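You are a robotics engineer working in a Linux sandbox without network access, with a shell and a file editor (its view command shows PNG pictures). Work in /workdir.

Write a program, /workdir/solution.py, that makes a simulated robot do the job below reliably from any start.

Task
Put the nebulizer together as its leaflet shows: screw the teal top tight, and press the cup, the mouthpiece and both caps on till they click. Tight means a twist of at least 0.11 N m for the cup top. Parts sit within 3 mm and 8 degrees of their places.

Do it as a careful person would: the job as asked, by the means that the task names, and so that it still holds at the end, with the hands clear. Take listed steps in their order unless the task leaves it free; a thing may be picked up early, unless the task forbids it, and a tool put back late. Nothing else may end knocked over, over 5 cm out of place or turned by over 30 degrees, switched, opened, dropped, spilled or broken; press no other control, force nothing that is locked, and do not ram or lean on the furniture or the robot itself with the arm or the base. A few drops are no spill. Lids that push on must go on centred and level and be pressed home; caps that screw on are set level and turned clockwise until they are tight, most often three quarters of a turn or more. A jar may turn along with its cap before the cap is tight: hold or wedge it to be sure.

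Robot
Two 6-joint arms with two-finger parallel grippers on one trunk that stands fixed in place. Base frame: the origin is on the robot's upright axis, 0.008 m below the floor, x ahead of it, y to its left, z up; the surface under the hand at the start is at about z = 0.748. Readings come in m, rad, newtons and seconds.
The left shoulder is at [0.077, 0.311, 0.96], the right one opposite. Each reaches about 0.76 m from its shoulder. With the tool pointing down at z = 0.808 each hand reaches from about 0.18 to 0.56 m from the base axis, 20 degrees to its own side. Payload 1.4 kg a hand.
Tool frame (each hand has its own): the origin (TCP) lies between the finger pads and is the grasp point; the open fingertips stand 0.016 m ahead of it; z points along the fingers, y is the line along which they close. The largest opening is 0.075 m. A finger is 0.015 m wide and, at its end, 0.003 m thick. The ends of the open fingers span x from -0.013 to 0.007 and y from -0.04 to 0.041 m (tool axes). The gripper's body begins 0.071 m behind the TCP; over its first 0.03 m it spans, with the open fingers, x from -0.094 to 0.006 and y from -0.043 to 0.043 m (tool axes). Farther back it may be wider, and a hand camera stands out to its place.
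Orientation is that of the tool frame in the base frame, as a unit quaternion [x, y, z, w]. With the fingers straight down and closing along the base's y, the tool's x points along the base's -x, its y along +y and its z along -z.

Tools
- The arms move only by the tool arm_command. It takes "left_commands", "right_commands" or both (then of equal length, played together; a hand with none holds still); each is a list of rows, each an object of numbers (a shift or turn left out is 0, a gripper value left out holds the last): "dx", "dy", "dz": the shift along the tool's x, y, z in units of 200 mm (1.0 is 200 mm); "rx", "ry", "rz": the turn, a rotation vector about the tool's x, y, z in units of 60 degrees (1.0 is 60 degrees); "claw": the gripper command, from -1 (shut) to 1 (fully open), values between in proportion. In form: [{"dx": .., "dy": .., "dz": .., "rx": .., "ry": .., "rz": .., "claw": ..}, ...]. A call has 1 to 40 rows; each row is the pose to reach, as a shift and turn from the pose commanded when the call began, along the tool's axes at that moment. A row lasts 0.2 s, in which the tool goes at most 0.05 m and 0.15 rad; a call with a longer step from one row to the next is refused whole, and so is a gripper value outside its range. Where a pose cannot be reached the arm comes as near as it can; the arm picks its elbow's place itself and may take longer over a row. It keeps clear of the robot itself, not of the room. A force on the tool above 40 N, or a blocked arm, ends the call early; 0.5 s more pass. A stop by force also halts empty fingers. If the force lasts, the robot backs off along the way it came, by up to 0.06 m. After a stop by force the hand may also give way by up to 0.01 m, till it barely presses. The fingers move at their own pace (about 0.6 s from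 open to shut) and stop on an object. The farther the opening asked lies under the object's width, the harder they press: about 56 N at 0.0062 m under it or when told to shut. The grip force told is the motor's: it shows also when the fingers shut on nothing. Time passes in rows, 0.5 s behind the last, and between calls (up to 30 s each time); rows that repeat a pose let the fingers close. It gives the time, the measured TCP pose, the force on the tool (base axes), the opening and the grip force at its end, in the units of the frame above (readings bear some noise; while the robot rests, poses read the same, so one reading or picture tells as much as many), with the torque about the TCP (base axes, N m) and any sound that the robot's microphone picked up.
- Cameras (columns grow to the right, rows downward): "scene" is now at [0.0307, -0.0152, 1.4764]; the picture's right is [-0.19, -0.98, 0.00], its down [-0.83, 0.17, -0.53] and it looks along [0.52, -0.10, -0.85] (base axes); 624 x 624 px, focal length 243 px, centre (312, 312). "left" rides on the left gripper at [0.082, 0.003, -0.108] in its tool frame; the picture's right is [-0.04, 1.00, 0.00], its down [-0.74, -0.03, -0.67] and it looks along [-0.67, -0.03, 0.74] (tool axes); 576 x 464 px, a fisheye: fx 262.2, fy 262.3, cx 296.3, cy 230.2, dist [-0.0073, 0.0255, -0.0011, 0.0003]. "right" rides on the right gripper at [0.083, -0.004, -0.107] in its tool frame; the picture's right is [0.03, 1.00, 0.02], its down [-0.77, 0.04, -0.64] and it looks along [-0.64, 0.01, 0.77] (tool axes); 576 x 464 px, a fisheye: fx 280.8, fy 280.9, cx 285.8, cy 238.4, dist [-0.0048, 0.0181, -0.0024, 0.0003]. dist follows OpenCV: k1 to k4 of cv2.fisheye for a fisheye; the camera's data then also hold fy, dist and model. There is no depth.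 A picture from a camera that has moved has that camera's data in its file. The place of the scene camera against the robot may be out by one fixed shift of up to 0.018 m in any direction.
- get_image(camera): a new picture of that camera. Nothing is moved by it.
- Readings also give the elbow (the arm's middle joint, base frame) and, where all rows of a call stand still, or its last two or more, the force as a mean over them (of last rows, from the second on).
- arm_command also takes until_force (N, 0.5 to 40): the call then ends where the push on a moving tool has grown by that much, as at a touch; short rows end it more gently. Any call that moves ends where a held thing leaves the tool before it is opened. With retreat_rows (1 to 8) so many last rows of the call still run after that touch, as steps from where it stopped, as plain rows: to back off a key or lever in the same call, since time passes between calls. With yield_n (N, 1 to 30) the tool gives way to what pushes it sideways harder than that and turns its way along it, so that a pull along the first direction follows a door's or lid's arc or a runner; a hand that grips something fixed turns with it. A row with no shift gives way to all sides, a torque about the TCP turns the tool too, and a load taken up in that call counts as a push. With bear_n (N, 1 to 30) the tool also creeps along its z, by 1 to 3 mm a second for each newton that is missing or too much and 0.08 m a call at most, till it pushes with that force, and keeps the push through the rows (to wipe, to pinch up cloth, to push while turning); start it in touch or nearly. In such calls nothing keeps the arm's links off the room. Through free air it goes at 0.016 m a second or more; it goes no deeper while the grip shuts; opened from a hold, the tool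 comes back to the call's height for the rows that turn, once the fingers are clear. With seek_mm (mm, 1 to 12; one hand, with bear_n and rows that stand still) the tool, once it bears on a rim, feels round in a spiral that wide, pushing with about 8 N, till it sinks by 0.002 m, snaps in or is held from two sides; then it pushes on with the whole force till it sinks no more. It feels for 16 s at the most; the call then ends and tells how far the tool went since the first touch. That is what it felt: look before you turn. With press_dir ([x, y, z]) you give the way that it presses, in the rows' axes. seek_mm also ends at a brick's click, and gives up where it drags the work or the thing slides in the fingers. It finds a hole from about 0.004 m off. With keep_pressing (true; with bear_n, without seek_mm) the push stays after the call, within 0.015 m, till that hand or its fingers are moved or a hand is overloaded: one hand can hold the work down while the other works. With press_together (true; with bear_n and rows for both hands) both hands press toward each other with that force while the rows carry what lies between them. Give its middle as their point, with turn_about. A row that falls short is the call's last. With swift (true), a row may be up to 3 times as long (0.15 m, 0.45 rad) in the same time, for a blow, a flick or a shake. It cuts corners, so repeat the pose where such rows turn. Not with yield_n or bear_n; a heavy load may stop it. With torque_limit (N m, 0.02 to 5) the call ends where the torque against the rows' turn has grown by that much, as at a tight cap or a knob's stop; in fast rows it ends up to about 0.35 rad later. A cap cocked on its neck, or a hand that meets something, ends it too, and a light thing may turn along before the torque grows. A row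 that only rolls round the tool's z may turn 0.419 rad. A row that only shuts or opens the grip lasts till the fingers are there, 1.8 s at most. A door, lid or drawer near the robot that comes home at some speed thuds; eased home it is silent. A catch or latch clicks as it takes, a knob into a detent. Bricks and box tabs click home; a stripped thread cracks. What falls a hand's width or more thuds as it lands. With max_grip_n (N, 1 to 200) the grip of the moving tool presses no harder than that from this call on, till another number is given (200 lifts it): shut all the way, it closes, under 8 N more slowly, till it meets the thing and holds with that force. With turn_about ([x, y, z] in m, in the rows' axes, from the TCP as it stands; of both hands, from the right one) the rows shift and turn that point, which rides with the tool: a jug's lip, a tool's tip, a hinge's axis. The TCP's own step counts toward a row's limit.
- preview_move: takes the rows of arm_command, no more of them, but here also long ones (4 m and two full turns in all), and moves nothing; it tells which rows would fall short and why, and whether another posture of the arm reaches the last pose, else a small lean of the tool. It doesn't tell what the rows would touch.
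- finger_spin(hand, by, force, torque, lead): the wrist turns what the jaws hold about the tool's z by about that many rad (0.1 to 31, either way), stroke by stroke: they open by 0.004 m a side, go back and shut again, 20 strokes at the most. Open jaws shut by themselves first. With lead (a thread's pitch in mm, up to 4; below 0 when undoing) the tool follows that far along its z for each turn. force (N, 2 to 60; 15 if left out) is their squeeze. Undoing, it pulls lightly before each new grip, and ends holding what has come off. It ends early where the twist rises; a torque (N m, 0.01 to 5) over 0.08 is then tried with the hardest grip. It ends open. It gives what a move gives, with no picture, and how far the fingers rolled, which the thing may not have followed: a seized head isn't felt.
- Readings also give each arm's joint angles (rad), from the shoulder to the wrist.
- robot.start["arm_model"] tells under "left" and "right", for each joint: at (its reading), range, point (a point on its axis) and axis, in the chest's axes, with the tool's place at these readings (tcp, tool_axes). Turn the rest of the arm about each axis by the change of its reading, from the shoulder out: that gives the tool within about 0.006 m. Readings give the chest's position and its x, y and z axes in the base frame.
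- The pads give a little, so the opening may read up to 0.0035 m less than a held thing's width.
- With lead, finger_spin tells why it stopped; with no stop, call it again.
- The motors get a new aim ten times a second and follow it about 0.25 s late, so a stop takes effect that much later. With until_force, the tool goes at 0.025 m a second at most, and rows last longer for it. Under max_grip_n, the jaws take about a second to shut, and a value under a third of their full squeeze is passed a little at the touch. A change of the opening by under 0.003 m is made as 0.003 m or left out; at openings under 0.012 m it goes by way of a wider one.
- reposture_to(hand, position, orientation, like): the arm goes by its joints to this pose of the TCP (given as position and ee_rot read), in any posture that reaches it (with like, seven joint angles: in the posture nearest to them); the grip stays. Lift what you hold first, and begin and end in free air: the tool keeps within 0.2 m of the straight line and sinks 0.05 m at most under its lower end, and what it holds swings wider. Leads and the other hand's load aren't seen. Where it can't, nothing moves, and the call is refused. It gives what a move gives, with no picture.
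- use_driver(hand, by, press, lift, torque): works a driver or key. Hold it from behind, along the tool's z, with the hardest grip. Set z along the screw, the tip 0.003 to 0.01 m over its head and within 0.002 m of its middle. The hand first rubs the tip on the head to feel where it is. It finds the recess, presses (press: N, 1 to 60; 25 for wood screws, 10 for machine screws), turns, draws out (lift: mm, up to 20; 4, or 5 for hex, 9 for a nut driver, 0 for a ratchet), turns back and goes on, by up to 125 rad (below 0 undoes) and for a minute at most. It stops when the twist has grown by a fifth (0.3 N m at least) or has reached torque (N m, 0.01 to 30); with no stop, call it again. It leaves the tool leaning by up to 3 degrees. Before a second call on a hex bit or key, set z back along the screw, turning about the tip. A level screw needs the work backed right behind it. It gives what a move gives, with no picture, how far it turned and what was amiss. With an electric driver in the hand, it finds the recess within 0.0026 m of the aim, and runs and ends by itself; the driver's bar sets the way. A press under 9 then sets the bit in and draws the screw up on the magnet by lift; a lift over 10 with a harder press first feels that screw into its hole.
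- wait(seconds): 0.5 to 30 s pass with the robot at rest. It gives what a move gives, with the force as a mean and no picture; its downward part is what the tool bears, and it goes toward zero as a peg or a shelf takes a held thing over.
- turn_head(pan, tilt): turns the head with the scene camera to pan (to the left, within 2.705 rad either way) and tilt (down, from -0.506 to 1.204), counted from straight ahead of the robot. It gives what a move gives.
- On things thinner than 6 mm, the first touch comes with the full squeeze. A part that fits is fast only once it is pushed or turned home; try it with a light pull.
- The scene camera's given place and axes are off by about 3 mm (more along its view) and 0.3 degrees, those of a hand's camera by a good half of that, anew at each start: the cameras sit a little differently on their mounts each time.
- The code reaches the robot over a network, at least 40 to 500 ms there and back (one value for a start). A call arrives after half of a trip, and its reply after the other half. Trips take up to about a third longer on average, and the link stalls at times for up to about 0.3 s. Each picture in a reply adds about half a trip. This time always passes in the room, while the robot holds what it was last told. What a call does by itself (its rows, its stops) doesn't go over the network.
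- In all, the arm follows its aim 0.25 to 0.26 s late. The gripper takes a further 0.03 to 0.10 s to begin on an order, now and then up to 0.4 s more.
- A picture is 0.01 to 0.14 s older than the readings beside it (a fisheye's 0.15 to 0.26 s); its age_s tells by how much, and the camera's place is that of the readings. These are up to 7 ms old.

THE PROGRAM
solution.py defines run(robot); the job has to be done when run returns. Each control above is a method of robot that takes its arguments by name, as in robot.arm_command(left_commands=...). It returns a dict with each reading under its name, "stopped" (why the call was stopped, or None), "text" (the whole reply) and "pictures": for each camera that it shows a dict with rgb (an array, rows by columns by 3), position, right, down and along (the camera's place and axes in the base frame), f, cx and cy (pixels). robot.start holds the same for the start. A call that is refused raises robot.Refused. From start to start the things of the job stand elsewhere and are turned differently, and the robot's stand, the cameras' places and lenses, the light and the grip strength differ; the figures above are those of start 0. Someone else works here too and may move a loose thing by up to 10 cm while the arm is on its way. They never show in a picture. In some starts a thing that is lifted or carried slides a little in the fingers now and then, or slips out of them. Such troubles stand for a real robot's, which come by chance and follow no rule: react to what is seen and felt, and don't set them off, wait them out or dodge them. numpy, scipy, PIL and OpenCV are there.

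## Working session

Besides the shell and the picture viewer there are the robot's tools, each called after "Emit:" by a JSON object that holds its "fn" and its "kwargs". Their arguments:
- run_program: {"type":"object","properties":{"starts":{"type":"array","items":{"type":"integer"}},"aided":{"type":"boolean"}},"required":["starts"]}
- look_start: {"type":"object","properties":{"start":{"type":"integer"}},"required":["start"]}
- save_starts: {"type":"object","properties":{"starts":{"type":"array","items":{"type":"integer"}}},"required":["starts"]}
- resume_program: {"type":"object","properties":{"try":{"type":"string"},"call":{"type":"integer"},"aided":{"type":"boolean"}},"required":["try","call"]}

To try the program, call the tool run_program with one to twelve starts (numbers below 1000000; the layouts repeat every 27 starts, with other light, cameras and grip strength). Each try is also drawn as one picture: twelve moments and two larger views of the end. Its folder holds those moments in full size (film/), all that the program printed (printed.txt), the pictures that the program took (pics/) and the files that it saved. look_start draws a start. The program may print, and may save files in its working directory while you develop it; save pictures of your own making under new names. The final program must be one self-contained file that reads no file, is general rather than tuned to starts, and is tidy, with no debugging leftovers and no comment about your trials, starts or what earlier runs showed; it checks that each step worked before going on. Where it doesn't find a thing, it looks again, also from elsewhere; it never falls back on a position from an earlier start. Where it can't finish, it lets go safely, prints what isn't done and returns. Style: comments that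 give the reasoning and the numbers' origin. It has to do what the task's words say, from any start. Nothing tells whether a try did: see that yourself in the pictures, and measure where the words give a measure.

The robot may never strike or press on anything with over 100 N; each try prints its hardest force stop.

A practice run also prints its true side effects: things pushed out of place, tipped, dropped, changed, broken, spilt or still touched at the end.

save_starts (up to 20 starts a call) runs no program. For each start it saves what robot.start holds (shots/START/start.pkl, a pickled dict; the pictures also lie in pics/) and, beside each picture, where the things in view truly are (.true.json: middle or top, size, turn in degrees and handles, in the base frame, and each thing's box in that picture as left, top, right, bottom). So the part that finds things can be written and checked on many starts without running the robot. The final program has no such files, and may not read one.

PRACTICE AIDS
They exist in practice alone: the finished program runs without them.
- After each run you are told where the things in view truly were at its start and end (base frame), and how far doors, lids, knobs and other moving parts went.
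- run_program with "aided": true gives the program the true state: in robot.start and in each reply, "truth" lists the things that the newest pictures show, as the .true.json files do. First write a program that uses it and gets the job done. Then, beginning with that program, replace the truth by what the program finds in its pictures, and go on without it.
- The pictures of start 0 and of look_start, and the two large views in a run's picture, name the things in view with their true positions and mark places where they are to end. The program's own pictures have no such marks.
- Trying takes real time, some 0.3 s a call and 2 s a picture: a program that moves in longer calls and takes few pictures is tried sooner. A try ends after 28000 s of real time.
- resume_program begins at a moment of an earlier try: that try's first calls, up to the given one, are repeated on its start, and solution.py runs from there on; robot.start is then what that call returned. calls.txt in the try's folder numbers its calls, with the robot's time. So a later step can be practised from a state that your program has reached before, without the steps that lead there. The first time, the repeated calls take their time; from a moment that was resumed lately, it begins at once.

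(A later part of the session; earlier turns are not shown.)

```bash
cd /workdir; cat src/z_run.py src/g_survey.py dev/tail.py dev/mk.sh dev/s.sh dev/ed.py dev/rp.py
```

```text
# ---------------------------------------------------------------------- the job

ATTEMPTS = 9        # for each step
AWKWARD = 11.0      # a hold's cost from which it may pay to lay the part down in between


class Job(Fitter):
    """The leaflet's steps, each checked, and taken up again after trouble."""

    def __init__(self, robot):
        super().__init__(robot)
        self.fast = set()           # the parts that have clicked or are screwed tight
        self.done = set()
        self.last_seen = dict.fromkeys(KINDS, np.array([0.45, 0.0]))    # at first, the middle of the reach
        self.tried = Counter()

    def resync(self, arm):
        """After a stop, the commanded pose is known only roughly. That will have to do if this is refused."""
        if not arm.in_step:
            with suppress(self.robot.Refused):
                arm.reposture(arm.read)

    def find(self, name):
        """Make sure where a part is; it may turn out to be in its place."""
        if self.doubtful(name):
            self.locate(name, self.things[name].middle[:2] if name in self.things else self.last_seen[name])
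            part = self.things[name]
            aside, above, turn = self.offset(part, part.pose)
            if aside < 3 * MM and -0.012 < above < (KINDS[name].bind + 3) * MM and turn < 7 * DEG:
                self.mount(part, part.pose)
            else:
                self.fast.discard(name)
        return self.things[name]

    def fetch(self, part):
        """Take a part so that it can go home, and return the arm; or else lay it down handier."""
        hold = self.plan_home(part.name, part.pose)
        dbg('==', part.name, hold and (hold.arm.side, round(hold.pitch / DEG), round(float(hold.pinch[2, 3] * 1e3)), round(float(hold.cost), 1)))
        if hold is None or (hold.cost > AWKWARD and not self.tried["detour"]):
            self.tried["detour"] += 1
            cost, first, between = self.plan_detour(part.name)
            dbg('detour', cost)
            if cost < (hold.cost if hold else np.inf):
                self.pick(first, part)
                return self.set_down(first.arm, [between] + self.lay_bys(part.name, first.arm))
        if hold is None:
            raise Missing(f"the {part.name} cannot be taken as it seems to lie")
        self.pick(hold, part)
        return hold.arm

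    def bring(self, arm):
        """Put the held part in its place. True if the same hold will do to finish the step."""
        part, roughly = arm.held, arm.hold.roughly
        spin = self.best_spin(arm, self.home(part.name, roughly))
        attempt = self.tried["insert"] % 4
        self.tried["insert"] += 1
        if spin is None or attempt == 3:
            self.set_down(arm, self.lay_bys(part.name, arm))
            return False
        self.insert(arm, spin, attempt)
        if roughly and "snap" not in arm.heard:
            self.let_go(arm)
            self.measure(arm, part, watched=True)
            if KINDS[part.name].spout:
                part.fix()
                part.evidence = SURE
            return False
        return True

    def make_fast(self, arm, part):
        if part.name == "cup top":
            return self.screw(arm, part)
        self.tried["press"] += 1
        if not self.press(arm, part):
            # The next attempt grips it anew; every second one also lifts it off.
            if self.tried["press"] % 2 == 0:
                part.fix()
            raise Trouble(f"the {part.name} has not clicked")

    def advance(self, name):
        """One attempt at a step, from whatever state the last one left."""
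        arm = next((arm for arm in self.arms if arm.held), None)
        part = arm.held if arm else self.find(name)
        watched = not self.mounted(name)
        if watched:
            arm = arm or self.fetch(part)
            if not (arm and self.bring(arm)):
                return
        if name not in self.fast and (KINDS[name].bind or name == "cup top"):
            if not arm:
                hold = self.plan(name, part.pose, self.home(name))
                if hold is None:
                    raise Missing(f"the {name} cannot be reached")
                arm, hold.arm.heard = hold.arm, ""
                self.take_hold(hold, part, KINDS[name].squeeze)
            self.make_fast(arm, part)
            self.fast.add(name)
        if arm:
            self.let_go(arm)
            self.resync(arm)
            if self.measure(arm, part, watched and name != "cup top") < GONE:
                raise Missing(f"the {name} has not stayed in its place")
        self.done.add(name)

    def get_clear(self):
        """Let go of what is not carried, draw the hands away and bring them into step."""
        for arm in self.arms:
            part, arm.held = arm.held, None
            if part:
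                self.last_seen[part.name] = arm.pose[:2, 3]
                with suppress(Stopped):
                    arm.grip(KINDS[part.name].squeeze)
                arm.held = part if arm.opening > 0.4 * arm.hold.width else None
            if arm.hold and not arm.held:
                self.let_go(arm)
            elif self.clearance(arm, arm.pose, arm.opening, self.obstacles(), arm.held) < ROOM:
                self.withdraw(arm)
            self.resync(arm)

    def step(self, name):
        """Work at a step until it is done or the attempts are used up."""
        self.tried.clear()
        troubled = False
        for _ in range(ATTEMPTS):
            try:
                if troubled:
                    self.get_clear()
                    self.loosen(0.005)
                    self.find_compressor(min(self.arms, key=lambda arm: (bool(arm.held), abs(arm.pose[1, 3]))), 1)
                    troubled = False
                self.advance(name)
            except (Trouble, self.robot.Refused) as why:
                print(f"{name}: {why}")
                dbg('TROUBLE', _tb.extract_tb(why.__traceback__)[-2].name)
                troubled = True
                if isinstance(why, Missing) and name in self.things:
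                    self.things[name].fix()
                    self.things[name].evidence = 0.0
            if name in self.done:
                return
        raise Trouble(f"the {name} could not be fitted")

    def inspect(self):
        """A last look at the whole: a part that should show and does not is to do again."""
        views = self.overview(self.arms[1], self.compressor.pose[:2, 3], 0.15, (-25, 15))
        fitted = [thing for thing in self.all_but() if self.mounted(thing.name)]
        self.align(views, [])
        for part in fitted[1:]:
            shown = np.mean([Outline(view, part, fitted).share for view in views])
            dbg('inspect', part.name, shown, self.evidence(part, views), tru(part.name, self))
            if shown > 0.4 and self.evidence(self.fitted(part.name, part.pose, views, AT_REST), views) < GONE / 2:
                self.last_seen[part.name] = self.things.pop(part.name).middle[:2]
                self.done.discard(part.name)

    def assemble(self):
        self.survey()
        for _ in range(3):
            for name in KINDS:
                if name not in self.done:
                    self.step(name)
            self.inspect()
            if len(self.done) == len(KINDS):
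                return

    def stand_back(self):
        self.get_clear()
        for arm in self.arms:
            if arm.held:
                self.set_down(arm, self.lay_bys(arm.held.name, arm))
        for arm in self.arms:
            self.park(arm)


def run(robot):
    job = Job(robot)
    for stage in (job.assemble, job.stand_back):
        try:
            stage()
        except (Trouble, robot.Refused) as why:
            print(f"Stopped: {why}")
    left = [name for name in KINDS if name not in job.done]
    print("Not done: " + ", ".join(left) if left else "The nebulizer is assembled.")


# ------------------------------------------------------------ finding the parts

# Evidence: parts score 0.2 to 0.6, look-alikes up to 0.22, bare places under 0.1.
GONE, FOUND, SURE = 0.12, 0.19, 0.26
SPAN = 0.18         # how far around the middle of its views a search goes
SPINS = [rz(turn * DEG) for turn in range(0, 360, 15)]


class Surveyor(Mover):
    """Finds the trays and the loose parts."""

    def mounted(self, name):
        return name in self.things and self.things[name].link.hangs_on(self.compressor.link)

    def home(self, name, roughly=False):
        """Where a part belongs, on what takes it as last measured; roughly, before it is pressed."""
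        kind = KINDS[name]
        pose = self.compressor.pose @ shift(*np.r_[kind.socket, kind.seat + roughly * kind.bind] * self.scale * MM)
        if kind.onto:
            under = self.things[kind.onto]
            pose[:2, 3] = carry(under.pose, UP * under.solid.high[2])[:2]
        return pose

    def loose_near(self, centre):
        return [thing for thing in self.all_but(*STANDS)
                if not self.mounted(thing.name) and norm(thing.middle[:2] - centre) < SPAN]

    def find_stands(self, tray, views):
        """Which ring and peg the tray has, and which way round it lies."""
        def score(thing):
            hidden = 1 - np.mean([Outline(view, thing, self.all_but()).share for view in views])
            lines = outlines(views, [thing], self.all_but())
            return sum(line.share * line.salience() for line in lines) / len(views) + 0.15 * hidden

        stands = max((Thing(name, self.solids[name], Link(tray.pose @ rz(turn))) for name in STANDS for turn in (0, np.pi)
                      if name not in self.things), key=score)
        self.things[stands.name] = stands

    def guesses(self, name, views, centre, level):
        """Rough poses of a part near the centre, standing or lying at about this level (mm)."""
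        solid, floor = self.solids[name], TABLE + level * self.scale * MM
        if level == PLATE:
            for sunk, spin in itertools.product((0, 4, 8), SPINS if KINDS[name].spout else SPINS[:1]):
                yield shift(z=-sunk * MM) @ self.home(name, roughly=True) @ spin
        for tilts in ((0,), KINDS[name].rests):
            for pose in search(solid, KINDS[name].colour, self.rests(name, tilts, floor), views, centre, SPAN,
                               2.5 * MM, self.all_but(name, *STANDS), keep=8):
                yield shift(z=self.floor_at(carry(pose, solid.middle)) - floor) @ pose

    def assessed(self, name, pose, views, centre, closely):
        """A part fitted from this pose, with its evidence. That counts less at
        the edge of the views, and nothing where the part would be inside another."""
        part = self.fitted(name, pose, views, (3, 3, 1, 2, 2, 5))
        if closely:
            follow(part.hinge((2.5, 2.5, 1, 2, 2, 3)), views, part, self.all_but(), 8)
            part.fix()
        if all(part.solid.gap(carry(inv(part.pose) @ other.pose, other.solid.skin), 0) > -4.5 * MM
               for other in self.all_but(name, *TRAYS, *STANDS)):
            part.evidence = self.evidence(part, views) - 0.8 * max(0, norm(part.middle[:2] - centre) - 0.12)
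        return part

    def take_stock(self, names, views, centre, levels=(FLOOR,)):
        """Look for these parts, and keep what beats an earlier find. The clearest
        goes first: it helps to align the views for the pale ones."""
        found = [self.assessed(name, pose, views, centre, False) for name in names for level in levels
                 for pose in self.guesses(name, views, centre, level)]
        while True:
            found = [part for name in names for part in
                     sorted((part for part in found if part.name == name), key=lambda part: -part.evidence)[:5]]
            found = [self.assessed(part.name, part.pose, views, centre, True) for part in found if part.evidence > GONE / 2]
            best = max(found, key=lambda part: part.evidence, default=None)
            if best is None or best.evidence < FOUND:
                return
            found = [part for part in found if part.name != best.name]
            dbg('find', best.name, best.evidence, best.middle * 1e3, round(best.pose[2, 2], 1))
            if best.name not in self.things or best.evidence > self.things[best.name].evidence:
                self.things[best.name] = best
                self.align(views, self.loose_near(centre))

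    def doubtful(self, name):
        return name not in self.things or not (self.mounted(name) or self.things[name].evidence >= SURE)

    def survey_side(self, arm):
        """Find the tray on this arm's side of the compressor anew, and the parts on and about it."""
        name = arm.side + " tray"
        centre = self.compressor.pose[:2, 3] + [-0.04, -0.24 * arm.mirror]
        if name in self.things:
            centre = self.things[name].pose[:2, 3]
            self.things = {key: thing for key, thing in self.things.items()
                           if self.mounted(key) or norm(thing.middle[:2] - centre) > SPAN}
        views = self.overview(arm, centre, 0.12, (0,))
        tray = self.find_tray(name, views, centre)
        centre = tray.pose[:2, 3] if tray else centre
        views += self.overview(arm, centre, 0.08, (-40, 0, 40))
        if tray:
            self.align(views, [tray])
        self.take_stock([part for part in KINDS if not self.mounted(part)], views, centre)
        if tray:
            self.find_stands(tray, views)

    def locate(self, name, last):
        """Look for a part near where it was last known, and then all over the table."""
        self.things.pop(name, None)
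        for arm in self.arms:
            tray = self.things.get(arm.side + " tray")
            if tray is None or norm(tray.middle[:2] - last) < 0.13:
                self.survey_side(arm)
        first = self.things[name].middle[:2] if name in self.things else last
        patches = sorted(itertools.product((0.36, 0.55), (-0.42, -0.21, 0, 0.21, 0.42)), key=lambda patch: norm(patch - last))
        for k, centre in enumerate(np.array([first] + patches)):
            if not self.doubtful(name) or (k == 1 and name in self.things and norm(self.things[name].middle[:2] - first) < 0.03):
                break
            views = self.overview(self.arms[int(centre[1] < 0)], centre, 0.09, (-40, 0, 40))
            self.align(views, [thing for thing in self.loose_near(centre) if thing.name != name])
            self.take_stock([name], views, centre, (FLOOR, PLATE))
        if name not in self.things:
            raise Trouble(f"the {name} is not to be found")

    def find_compressor(self, arm, postures):
        """Measure the compressor with a hand; the head tells where to look if need be."""
        if any(each.calibrated for each in self.arms) and self.calibrate(arm, postures):
            return
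        for pan in (0.0, 0.3, -0.3):
            for each in self.arms:
                self.park(each)
            self.robot.turn_head(pan=pan, tilt=0.9)
            if self.spot_compressor() and self.calibrate(arm, postures):
                return
        raise Trouble("the compressor is not to be found")

    def survey(self):
        for arm in self.arms:
            arm.reposture(self.parking(arm))
            self.check_mount(arm)
        for arm in self.arms:
            self.park(self.other(arm))
            self.find_compressor(arm, 4)
            self.survey_side(arm)


# ---- development only
import pickle as _pk, time as _tm, traceback as _tb
class _Log:
    def __init__(s,r): s.r=r;s.start=r.start;s.Refused=r.Refused;s.log=[('start',{},r.start)];s.truth={t['name']:t for t in r.start.get('truth',[])}
    def __getattr__(s,n):
        def f(**k):
            try: r=getattr(s.r,n)(**k)
            except s.r.Refused as e: s.log.append((n,k,{'refused':str(e)}));print('REFUSED',n,e);raise
            s.log.append((n,k,r));s.truth.update({t['name']:t for t in r.get('truth',[])})
            ex=[l for l in r['text'].split('\n') if l and not l.startswith(('left_','right_','chest','head','t:','stops so far')) and 'joints allow' not in l]
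            if n!='get_image' and (ex or r['stopped']): print(f'   !{len(s.log)-1}',r['stopped'],ex)
            return r
        return f
_run=run
def run(robot):
    global LOG
    np.set_printoptions(precision=2,suppress=True,linewidth=200);LOG=_Log(robot);t=_tm.process_time()
    try: _run(LOG)
    except Exception: print(_tb.format_exc())
    finally:
        _pk.dump(LOG.log,open('log.pkl','wb'));print('END calls',len(LOG.log),'pics',sum(l[0]=='get_image' for l in LOG.log),'cpu',round(_tm.process_time()-t));print(' '*2500)
def dbg(*a): print(f'[{len(LOG.log)-1}]',*[round(x,2) if isinstance(x,float) else x for x in a])
def tru(name,B):
    t=LOG.truth.get(name);c=LOG.truth.get('nebulizer compressor')
    if not t: return ''
    p=carry(inv(shift(*c['centre'][:2],c['foot_top_z'][0])@rz(c['yaw']*DEG)),np.array(t['centre']))*1e3/B.scale
    return 'T %.1f %.1f %.1f t%.0f y%.0f'%(*(p[:2]-KINDS[name].socket),p[2]-KINDS[name].height/2,t['tilt'],wrap((t['yaw']-c['yaw'])*DEG)/DEG)
def own(t,B):
    k=KINDS[t.name];P=inv(B.compressor.pose)@t.pose;p=carry(P,np.array([0,-21*bool(k.spout),k.height/2])*B.scale*MM)*1e3/B.scale
    return 'E %.1f %.1f %.1f t%.0f y%.0f'%(*(p[:2]-k.socket),p[2]-k.height/2,angle_between(P[:3,2],UP)/DEG,bearing(P[:2,0])/DEG)
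def draw(views,things,others,on,n=380):
    for v in views:
        c=v.project(on.middle[None])[0];half=(on.solid.radius+.022)/norm(on.middle-v.link.pose[:3,3])*v.focal[0];k=-n/2/half
        M=np.array([[k,0,n/2-k*c[0]],[0,k,n/2-k*c[1]]]);im=cv2.warpAffine(v.rgb,M,(n,n),flags=cv2.INTER_CUBIC)
        for l in outlines([v],things,others):
            for x,y in l.pixels@M[:,:2].T+M[:,2]:
                if 0<x<n-1 and 0<y<n-1: im[int(y):int(y)+2,int(x):int(x)+2]=(255,0,0) if l.thing is on else (255,255,0)
        draw.k=getattr(draw,'k',0)+1;cv2.putText(im,f'{draw.k} [{len(LOG.log)-1}]',(3,14),0,.5,(0,255,0),1);cv2.imwrite('d%03d.jpg'%draw.k,im[...,::-1])
#!/bin/bash
# build a development solution.py: sources + optional experiment + logging tail
cd /workdir; cat src/[a-z]_*.py ${1:+dev/$1} dev/tail.py > solution.py; python -c "import ast;ast.parse(open('solution.py').read())"; wc -l solution.py
#!/bin/bash
# s.sh RUN : one short report a start
for d in /workdir/runs/$(printf %03d $((10#$1)))_start*; do s=${d##*start}; echo "=== $s $(/workdir/dev/p.sh $1 $s | grep -c 'heard: snap') snaps; $(/workdir/dev/p.sh $1 $s | grep END)"
/workdir/dev/p.sh $1 $s ${2:-130} | grep -E 'Traceback|Stopped|Not done|detour|Error|File|REFUSED|^[a-z ]*:|!|TROUBLE' | grep -vE "heard: snap'\]$|torque grew" | sed 's/; the commanded.*//' | awk '/TROUBLE/{print "   ^",$1,$3;next}{print}' | sed -z 's/\n   ^/ </g'
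/workdir/dev/p.sh $1 $s | grep -E 'stroke' | awk '{t+=$4; if($5=="True")s=s" "$4"/"$9} END{print "  turned",t,"stops",s,"w",$NF}' | tr -d ']' | tr '\n' ' '
/workdir/dev/p.sh $1 $s | grep -E 'inspect' | tail -8 | awk '{if($(NF-7)>0.4&&(m==""||$(NF-6)<m))m=$(NF-6); z=z" "$(NF-2); if(substr($(NF-1),2)+0>2)z=z $(NF-1); if($3=="mouthpiece")z=z $NF} END{print "| z"z,"ev",m}'; done
def ed(f,*pairs):
    f='/workdir/src/'+f if not f.startswith('/') else f
    s=open(f).read()
    for a,b in zip(pairs[::2],pairs[1::2]):
        assert s.count(a)==1,(s.count(a),a)
        s=s.replace(a,b)
    open(f,'w').write(s)
def cut(f,a,b,new):
    """replace from marker a up to (not including) marker b (None: end of file)"""
    f='/workdir/src/'+f if not f.startswith('/') else f
    s=open(f).read();assert s.count(a)==1,(s.count(a),a);i=s.index(a);j=len(s) if b is None else s.index(b,i+1)
    open(f,'w').write(s[:i]+new+s[j:])
# offline replay of a run with its own source: rp.py RUN [source]; leaves the frames of the last exception in FR
import sys,pickle,traceback,os,io,contextlib
class End(BaseException): pass
class Replay:
    class Refused(Exception): pass
    def __init__(s,run,upto=None): s.log=pickle.load(open(f'/workdir/runs/{run}/log.pkl','rb'));s.start=s.log[0][2];s.i=0;s.upto=upto or len(s.log)-1
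    def __getattr__(s,n):
        def f(**k):
            s.i+=1
            if s.i>s.upto: raise End()
            m,kk,r=s.log[s.i]
            if m!=n: print('DIVERGED',s.i,m,n,file=sys.stderr);raise End()
            if 'refused' in r: raise s.Refused(r['refused'])
            return r
        return f
def replay(run,src=None,upto=None):
    import types
    M=types.ModuleType('sol');sys.modules['sol']=M;G=M.__dict__
    src=src or f'/workdir/runs/{run}/solution.py'
    exec(compile(open(src).read(),src,'exec'),G)
    G['np'].set_printoptions(precision=2,suppress=True,linewidth=200)
    G['LOG']=G['_Log'](Replay(run,upto));G['_draw']=G['draw'];G['draw']=lambda *a,**k:None;FR={}
    try:
        with contextlib.redirect_stdout(io.StringIO()): G['_run'](G['LOG'])
    except BaseException as e:
        print('ended at',G['LOG'].r.i,repr(e));tb=e.__traceback__
        while tb: FR[tb.tb_frame.f_code.co_name]=dict(tb.tb_frame.f_locals);tb=tb.tb_next
    return G,FR
def current():
    import types,glob
    M=types.ModuleType('sol');sys.modules['sol']=M;G=M.__dict__
    for f in sorted(glob.glob('/workdir/src/[a-z]_*.py'))+['/workdir/dev/tail.py']: exec(compile(open(f).read(),f,'exec'),G)
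    G['np'].set_printoptions(precision=2,suppress=True,linewidth=200);G['dbg']=lambda *a:print(*a);G['tru']=lambda *a:''
    return G
def state(run,upto):
    """(G of the current source, FR) at a call of a run; cached"""
    f=f'/tmp/st_{run}_{upto}.pkl'
    if not os.path.exists(f):
        G,FR=replay(run,upto=upto)
        class P(pickle.Pickler):
            def persistent_id(s,o):
                import types
                return 'x' if isinstance(o,(G['_Log'],Replay,types.GeneratorType,types.MethodType,BaseException)) or (isinstance(o,types.FunctionType) and '<' in o.__qualname__) else None
        FR.pop('replay');FR.pop('f',None);FR['truth']=G['LOG'].truth;P(open(f,'wb')).dump(FR)
    G=current()
    class U(pickle.Unpickler):
        def persistent_load(s,p): return None
    return G,U(open(f,'rb')).load()
```

```bash
cd /workdir; cat src/b_shapes.py src/e_bench.py
```

```text
# ---------------------------------------------------------------- the things
# Shapes are in mm, measured by fitting outlines to pictures. A set of parts is
# some percent larger or smaller as a whole; that scale is measured on the spot.

@dataclass(frozen=True)
class Kind:
    """What is known beforehand about a part. Heights count from its foot."""
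    profile: tuple      # (radius, height) from the foot over the top
    height: float
    grips: tuple        # (radius, lowest, highest) of the walls it may be held by
    rests: tuple        # tilts in degrees, other than upright, at which it can lie
    colour: tuple       # log red/green, blue/green and brightness against a tray's floor
    socket: tuple       # where its axis belongs on the compressor
    seat: float         # the height of its foot over the table when it is pushed home
    entry: float        # how far above that it first meets what takes it
    onto: str = None    # the part that it goes onto, if not the compressor
    bind: float = 0.0   # how far above it a push fit has to be pressed from; 0 for other parts
    squeeze: int = 200  # the grip's limit in N; 200 is the full grip of about 54 N
    spout: tuple = ()


FILTER_SOCKET, VIAL_SOCKET, CUP_SOCKET = (-56.1, 26.4), (-56.1, -27.7), (48.1, 8.3)
PLATE = 61.2        # height of the compressor's blue plate
FLOOR = 4.0         # height of a tray's floor

# In the leaflet's order. Its view from above has the spout toward the
# compressor's front, which is -y of both.
KINDS = {
    "air filter": Kind(
        profile=((9.7, 0.6), (9.7, 25.3), (0, 25.3)), height=26,
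        grips=((10, 1, 25),), rests=(90,), colour=(0.03, -0.05, 0),
        socket=FILTER_SOCKET, seat=61, entry=13.5, squeeze=15),
    "filter cap": Kind(
        profile=((17.05, 0.4), (17.05, 31.3), (0, 31.3)), height=32,
        grips=((17, 1, 31),), rests=(90,), colour=(0.02, -0.01, -0.45),
        socket=FILTER_SOCKET, seat=61, entry=26, onto="air filter", bind=3),
    "saline vial": Kind(
        profile=((6.7, 0.4), (6.7, 34.2), (2.9, 39.3), (0, 39.3)), height=50,
        grips=((7, 1, 34),), rests=(90,), colour=(0.3, 0.04, -0.3),
        socket=VIAL_SOCKET, seat=61, entry=13.5, squeeze=15),
    "medicine cup": Kind(
        profile=((7.8, 0.3), (7.8, 15.9), (16.1, 15.9), (20, 21.8), (19.85, 55.8), (16.85, 55.8), (16.85, 22)),
        height=56, grips=((20, 22, 55),), rests=(90,), colour=(0.03, -0.01, 0.05),
        socket=CUP_SOCKET, seat=65, entry=16, bind=4),
    "mist baffle": Kind(
        profile=((7.7, 0.4), (7.7, 23.3), (14.1, 23.3), (14.1, 23.8), (5.8, 26.2), (5.8, 45.5), (0, 45.5)),
        height=46, grips=((6, 27, 45.5),), rests=(75, 111), colour=(-0.55, 0.45, -0.6),
        socket=CUP_SOCKET, seat=87, entry=16, onto="medicine cup", squeeze=25),
    "cup top": Kind(
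        profile=((24.1, 0.2), (24.1, 12), (13.9, 27), (10.3, 27), (10.3, 41.6), (7.2, 41.6), (7.2, 30)),
        height=42, grips=((10.5, 28, 41.5), (24, 1, 12)), rests=(115, 180), colour=(-0.85, 0.03, -0.7),
        socket=CUP_SOCKET, seat=118, entry=3, onto="medicine cup"),
    "mouthpiece": Kind(
        profile=((14.05, 0.3), (14.05, 42.2), (10.4, 42.2), (10.4, 49.8), (7.5, 49.8), (7.5, 42)), height=50,
        grips=((14, 1, 42), (10.5, 42.5, 49.5)), rests=(90, -90), colour=(0.04, -0.04, -0.05),
        socket=CUP_SOCKET, seat=138.5, entry=14, onto="cup top", bind=9,
        spout=((8, 26.1, 8.8, 8.5), (56.2, 37.7, 13.55, 4.2))),
    "valve cap": Kind(
        profile=((14.4, 0.6), (14.4, 15.3), (0, 15.3)), height=16,
        grips=((14.5, 1, 15),), rests=(90,), colour=(-0.58, -0.48, -0.55),
        socket=CUP_SOCKET, seat=180, entry=8.5, onto="mouthpiece", bind=2),
}

TRAYS = ("left tray", "right tray")
# A tray's ring (x, y, outer radius, inner radius, top) and peg (x, y, radius, top).
STANDS = {"small stands": ((-42, 36, 10.1, 7.3, 13), (42, 36, 3.6, 18)),
          "large stands": ((-42, -34.4, 14.8, 9.3, 21), (42, 36.4, 10.1, 19))}


def part_solid(kind, scale):
    lofts = [turned(kind.profile)] + ([spout(kind.spout)] if kind.spout else [])
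    solid = Solid(*(loft * scale * MM for loft in lofts))
    if kind.height > max(z for _, z in kind.profile) + 2:
        # The vial's flat tab may face any way: it counts as an obstacle only.
        tab = turned([(6, kind.height - 5), (6, kind.height)]).reshape(-1, 3)[::3]
        solid.skin = np.vstack([solid.skin, tab * scale * MM])
    return solid


def squashed_filter(scale, pinch, share):
    """Gripped, the foam is an oval all along: as narrow as the fingers, and a little bulged."""
    oval = pinch[:3, :3] @ np.diag([1.3 - 0.3 * share, share, 1])
    return Solid(turned(KINDS["air filter"].profile) @ oval.T * scale * MM)


def tube(x, y, outer, inner, foot, top):
    return turned([(outer, foot), (outer, top), (inner, top), (inner, top - 2)], x, y)


def tray_solid(scale):
    return Solid(slab(85, 74.6, 12, [(0, 0), (0, 7.5), (2, 7.5)])[:-1] * scale * MM)


def stands_solid(name, scale):
    (*ring, ring_top), (x, y, radius, top) = STANDS[name]
    lofts = tube(*ring, FLOOR, ring_top), turned([(radius, FLOOR), (radius, top), (0, top)], x, y)
    return Solid(*(loft * scale * MM for loft in lofts))


def compressor_solid(scale):
    body = [(6.2, 7), (1.8, 8.8), (0, 13.2), (0, 46.3), (1.4, 51.6), (5.2, 55.4), (10.5, 56.8)]
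    lofts = (slab(95, 65, 12, body), slab(83.6, 53.4, 13.1, [(0, 56.8), (0, PLATE)]),
             tube(*FILTER_SOCKET, 13.1, 10, PLATE, 74.6), tube(*VIAL_SOCKET, 11, 7.7, PLATE, 75),
             tube(*CUP_SOCKET, 16, 8.6, PLATE, 81))
    return Solid(*(loft * scale * MM for loft in lofts), creases_above=(PLATE + 1) * scale * MM)


# --------------------------------------------------------------- the gripper
# Tool axes, mm. A finger's sections: z, front x, back x, thickness.

FINGER = ((-50, 7, -74, 22.5), (-13, 7, -27, 7), (15.3, 6, -5.7, 2.6))
WIDEST = 0.075


def finger_loft(sign):
    rings = [np.array([(front, 0, z), (front, sign * thick, z), (back, sign * thick, z), (back, 0, z)])[::sign]
             for z, front, back, thick in FINGER]
    return np.array([[rings[0].mean(0)] * 4] + rings + [[rings[-1].mean(0)] * 4]) * MM


def finger_pieces(opening):
    pieces = []
    for sign in (1, -1):
        rings = finger_loft(sign)
        heel = np.array([(x, sign * y, z) for x, thick, z in ((-27, 7, -13), (-94, 16, -36), (-94, 25, -62), (7, 25, -62), (7, 22, -50))
                         for y in (0, thick)]) * MM
        pieces += [piece + [0, sign * opening / 2, 0] for piece in (np.vstack(rings[2:4]), np.vstack([rings[2], heel]))]
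    return pieces


def body_pieces():
    """The rail block and the motor behind it."""
    return [box((-96, 7), (-46, 46), (-80, -58)) * MM, np.vstack(turned([(36, -210), (36, -75)], x=-44)[1:, ::4]) * MM]


def camera_pieces(mount):
    """The camera, a 22 mm cube behind its lens, and its stalk."""
    camera = carry(mount, box((-14, 14), (-14, 14), (-28, 3)) * MM)
    return [camera, np.vstack([camera.mean(0) + box(*[(-6 * MM, 6 * MM)] * 3), box((-10,), (-6, 6), (-128, -110)) * MM])]


# -------------------------------------------------------- what is on the table

TABLE = 0.748
STEADY = (1.5, 1.5, 1.5, 0.2, 0.2, 0.2)      # what calibration leaves of a tool's error
PLATE_BLUE = (-0.4, 0.25, -0.2)


class Bench:
    """The arms' calibration and the places of all things, kept up by pictures.

    A Kalman filter holds both arms' errors, then the compressor's x, y and turn,
    and the scale of the set. Its frame is fixed to the work: the table is at
    TABLE and the compressor starts where the head sees it. How high and where
    the robot really stands against them is measured as an error of its arms."""

    def __init__(self, robot):
        self.robot = robot
        self.arms = [Arm(robot, "left"), Arm(robot, "right")]
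        self.state = np.r_[np.zeros(2 * len(Arm.ERRORS) + 3), 1]
        self.spread = np.diag(np.r_[Arm.ERRORS, Arm.ERRORS, 0, 0, 0, 0.05] ** 2)
        about_work = shift(0.55) @ rz(2 * DEG) @ shift(-0.55)
        for doubt in (shift(x=0.012), shift(y=0.012), shift(z=0.01), about_work):
            both = np.r_[np.ravel([np.r_[np.zeros(18), twist(inv(arm.base) @ doubt @ arm.base), np.zeros(6)]
                                   for arm in self.arms]), np.zeros(4)]
            self.spread += np.outer(both, both)
        self.scale, self.solids, self.things = 0.0, {}, {}
        self.compressor = self.things["compressor"] = Thing("compressor", None, Link(np.eye(4)))
        self.adopt()

    def other(self, arm):
        return self.arms[arm is self.arms[0]]

    def all_but(self, *names):
        return [thing for thing in self.things.values() if thing.name not in names]

    def adopt(self):
        """Hand the filter's state on to the arms and the things."""
        for arm, errors in zip(self.arms, self.state[:-4].reshape(2, -1)):
            arm.correct_by(errors)
        self.compressor.link.prior = shift(*self.state[-4:-2], TABLE) @ rz(self.state[-2])
        if abs(self.state[-1] - self.scale) > 0.001:
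            self.scale = self.state[-1]
            self.solids = {"compressor": compressor_solid(self.scale)}
            self.solids.update(dict.fromkeys(TRAYS, tray_solid(self.scale)))
            self.solids.update({name: stands_solid(name, self.scale) for name in STANDS})
            self.solids.update({name: part_solid(kind, self.scale) for name, kind in KINDS.items()})
            for thing in self.all_but() + [arm.held for arm in self.arms if arm.held]:
                thing.solid = self.solids[thing.name]

    def loosen(self, metres):
        """Allow for the compressor having slid by about that much."""
        for k, sigma in ((-4, metres), (-3, metres), (-2, metres / 0.1)):
            self.spread[k, k] += sigma ** 2

    def picture(self, arm):
        """A new view of a hand's camera, placed by the calibration."""
        view = View(self.robot.get_image(camera=arm.side)["pictures"][arm.side])
        view.arm, view.read, view.grey = arm, arm.read, arm.grey
        view.tool = Link(arm.pose, give=STEADY)
        view.link = Link(arm.mount, view.tool)
        other = self.other(arm)
        view.blockers = [(Thing(arm.side, arm.shape(arm.opening, camera=False), view.tool), 1.0 * MM),
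                         (Thing(other.side, other.shape(other.opening), Link(other.pose)), 2.0 * MM)]
        return view

    def check_mount(self, arm):
        """The camera sits some millimetres off its told place: measure it on the fingers."""
        view = self.picture(arm)
        fingers = [Thing(sign, Solid(finger_loft(sign), creases_above=1), Link(shift(y=sign * arm.opening / 2), view.tool))
                   for sign in (1, -1)]
        view.link = Link(arm.mount, view.tool, (1.5, 1.5, 2.5, 0.15, 0.15, 0.15))
        view.blockers = [(Thing("rail", Hulls([box((-96, 8), (-70, 70), (-80, -46)) * MM]), view.tool), 0)]
        snap(view.link, [view], fingers, fingers, 20)
        refine([view.link], [view], fingers, fingers)
        if min(line.support() for line in outlines([view], fingers, fingers)) > 0.5:
            arm.mount = view.link.local

    def mismatch(self, view, state, seen):
        """The tool by the filter's state against the tool as seen on the compressor."""
        seen = frame(seen[:3, :3], seen[:3, 3] * state[-1])
        tool = shift(*state[-4:-2], TABLE) @ rz(state[-2]) @ seen @ inv(view.arm.mount)
        return twist(inv(tool) @ view.arm.true(view.read, state[:-4].reshape(2, -1)[self.arms.index(view.arm)]))

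    def linearise(self, view, state, seen):
        miss = self.mismatch(view, state, seen)
        return miss, np.array([self.mismatch(view, state + 1e-6 * step, seen) - miss
                               for step in np.eye(len(state))]).T / 1e-6

    def camera_on_compressor(self, view):
        seen = inv(self.compressor.pose) @ view.link.pose
        return frame(seen[:3, :3], seen[:3, 3] / self.scale)

    def fit_on_compressor(self, view, start, give):
        """Shift the view until the compressor fits; returns the support and the tool's pose."""
        tool, target, others = view.tool, [self.compressor], self.all_but()
        steady, tool.prior, tool.give = tool.give, start, give
        snap(tool, [view], target, others, 14)
        tool.settle()
        tool.give = 6 * steady
        information = refine([tool], [view], target, others, (5, 4, 3, 2, 1.5)) / np.outer(tool.give, tool.give)
        tool.settle()
        tool.give = steady
        return Outline(view, self.compressor, others).support(), tool.pose, information

    def compressor_fits(self, view, expected):
        """Fits of the compressor: first where it is expected, then farther afield."""
        yield self.fit_on_compressor(view, expected, 2 * view.tool.give)
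        here = self.compressor.pose
        rests = [shift(z=TABLE) @ rz(self.state[-2] + turn * DEG) for turn in range(-40, 41, 4)]
        # Before calibration, scale, table and arm together can make it look 15 % off in size.
        for farther in (0,) if view.arm.calibrated else (0, 0.07, -0.07, 0.14, -0.14):
            view.tool.prior = start = shift(*farther * (expected @ view.arm.mount - here)[:3, 3]) @ expected
            for pose in search(self.compressor.solid, None, rests, [view], here[:2, 3], 0.14, 4 * MM, (), keep=4):
                yield self.fit_on_compressor(view, here @ inv(pose) @ start, 4 * view.tool.give)

    def register(self, view):
        """Calibrate on the compressor in this view. True if that worked, False
        if it is not to be found, None if too little of it can show."""
        tool, share = view.tool, Outline(view, self.compressor, self.all_but()).share
        # A part of the outline will do to follow it, but not to find it.
        if share < (0.3 if view.arm.calibrated else 0.75):
            return None
        fits = []
        for fit in self.compressor_fits(view, tool.pose):
            fits.append(fit)
            if fit[0] > 0.62 or share < 0.6:
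                break
        support, tool.prior, information = max(fits, key=lambda fit: fit[0])
        if support > 0.55:
            noise = inv(information + np.eye(6)) + np.diag(tool.give ** 2)
            seen, state = self.camera_on_compressor(view), self.state
            for turn in range(3):
                miss, slope = self.linearise(view, state, seen)
                # Six standard deviations off: somebody has moved the compressor.
                if turn == 0 and miss @ inv(slope @ self.spread @ slope.T + noise) @ miss > 60:
                    self.loosen(0.05)
                gain = self.spread @ slope.T @ inv(slope @ self.spread @ slope.T + noise)
                state = self.state + gain @ (slope @ (state - self.state) - miss)
            self.state, self.spread = state, self.spread - gain @ slope @ self.spread
            self.adopt()
            view.arm.calibrated = True
        tool.prior = view.arm.true(view.read)
        return support > 0.55

    def spot_compressor(self):
        """Find the compressor from the head, which is good to about 12 mm."""
        view = View(self.robot.get_image(camera="scene")["pictures"]["scene"])
        solid, best = self.solids["compressor"], (0.0, None)
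        rests = [shift(z=TABLE) @ rz(turn * DEG) for turn in range(0, 360, 6)]
        for pose in search(solid, PLATE_BLUE, rests, [view], (0.52, 0), 0.4, 5 * MM, (), keep=8):
            thing = Thing("compressor", solid, Link(pose, give=(8, 8, 0, 0, 0, 3)))
            # Moving the camera along its line of sight stands in for the unknown scale.
            sight = thing.middle - view.told[:3, 3]
            zoom = Link(shift(*view.told[:3, 3]) @ rz(bearing(sight)) @ ry(angle_between(sight, UP)), give=(0, 0, 50, 0, 0, 0))
            view.link = Link(inv(zoom.pose) @ view.told, zoom)
            refine([thing.link, zoom], [view], [thing], (), (4, 3, 2, 2))
            plate = at_height(grid((0, 0), 40, 10).reshape(-1, 2) * [1.8, 1], PLATE)
            sockets = np.array([FILTER_SOCKET + (72,), VIAL_SOCKET + (72,), CUP_SOCKET + (75,)])
            blue, ringed = (likeness(view.tints(view.project(carry(thing.pose, points * self.scale * MM))), PLATE_BLUE).mean()
                            for points in (plate, sockets))
            best = max(best, (Outline(view, thing).support() * min(1, 5 * blue) * (1 - 0.3 * ringed / (blue + 1e-6)), thing.pose),
                       key=lambda pair: pair[0])
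        if best[0] > 0.3:
            self.state[-4:-1] = *best[1][:2, 3], bearing(best[1][:2, 0])
            self.loosen(0.015 * any(arm.calibrated for arm in self.arms))
            self.adopt()
        return best[0] > 0.3

    def floor_at(self, point):
        """The height of what a part at this point would rest on."""
        tops = [(tray, (85, 75), FLOOR) for tray in TRAYS] + [("compressor", (88, 58), PLATE)]
        return TABLE + self.scale * MM * max(
            [top for name, half, top in tops if name in self.things
             and (abs(carry(inv(self.things[name].pose), point)[:2]) < np.array(half) * self.scale * MM).all()], default=0)

    def rests(self, name, tilts, floor):
        """The poses in which a part lies at these tilts, its middle over the origin."""
        solid, poses = self.solids[name], []
        for tilt in tilts:
            laid = ry(tilt * DEG)
            laid = shift(*-carry(laid, solid.middle)[:2], floor - carry(laid, solid.corners)[:, 2].min()) @ laid
            round_about = not KINDS[name].spout and tilt % 180 == 0
            poses += [rz(turn * DEG) @ laid for turn in range(0, 1 if round_about else 360, 10)]
        return poses

    def fitted(self, name, pose, views, give, reaches=(4, 3, 2, 1.5)):
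        """A thing moved from this pose to fit the views."""
        thing = Thing(name, self.solids[name], Link(pose))
        refine([thing.hinge(give)], views, [thing], self.all_but(), reaches)
        thing.fix()
        return thing

    def evidence(self, thing, views):
        """The edges' support for a thing, lessened where its colour is wrong
        or little of it shows."""
        lines = outlines(views, [thing], self.all_but())
        if not lines:
            return 0.0
        shares = np.array([line.share for line in lines])
        if thing.name not in KINDS:
            return shares @ [line.support() for line in lines] / (shares.sum() + 0.1)
        support = shares @ [line.salience() for line in lines] / (shares.sum() + 0.1 * len(views))
        tints = np.vstack([line.view.tints((line.pixels - 3 * line.across)[line.rim]) for line in lines])
        return support * min(1, 0.3 + 1.5 * likeness(tints, KINDS[thing.name].colour).sum() / (len(tints) + 1))

    def find_tray(self, name, views, centre):
        """Find the tray near a point; its floor then serves as the camera's grey."""
        rests = [shift(z=TABLE) @ rz(turn * DEG) for turn in range(0, 180, 4)]
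        found = [self.fitted(name, pose, views, (5, 5, 1.5, 0, 0, 3))
                 for pose in search(self.solids[name], None, rests, views, centre, 0.18, 4 * MM, [self.compressor], keep=4)
                 if norm((pose - self.compressor.pose)[:2, 3]) > 0.12]
        tray = max(found, key=lambda thing: self.evidence(thing, views), default=None)
        if tray is None or self.evidence(tray, views) < 0.4:
            return None
        self.things[tray.name] = tray
        floor = carry(tray.pose, at_height(grid((0, 0), 0.06, 0.008).reshape(-1, 2), FLOOR * MM))
        for view in views:
            colours = sample(view.smooth, view.project(floor[view.shows(floor, self.all_but())]))
            if len(colours) > 30:
                view.grey = view.arm.grey = np.log(np.median(colours, 0) + 10)
        return tray

    def align(self, views, things):
        """Take out what calibration leaves, so that the views agree on these things."""
        pivots = [thing.hinge((3, 3, 1, 0.2, 0.2, 3) if thing.name in TRAYS else (3, 3, 1, 2, 2, 5)) for thing in things]
        parts = [thing for thing in things if thing.name not in TRAYS]
        for view in views:
            # A tray's rim is four close edges: too easy to snap to the wrong one.
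            snap(view.tool, [view], parts + [self.compressor], self.all_but(), 8)
        refine(pivots + [view.tool for view in views], views, things + [self.compressor], self.all_but())
        for thing in things:
            thing.fix()
```

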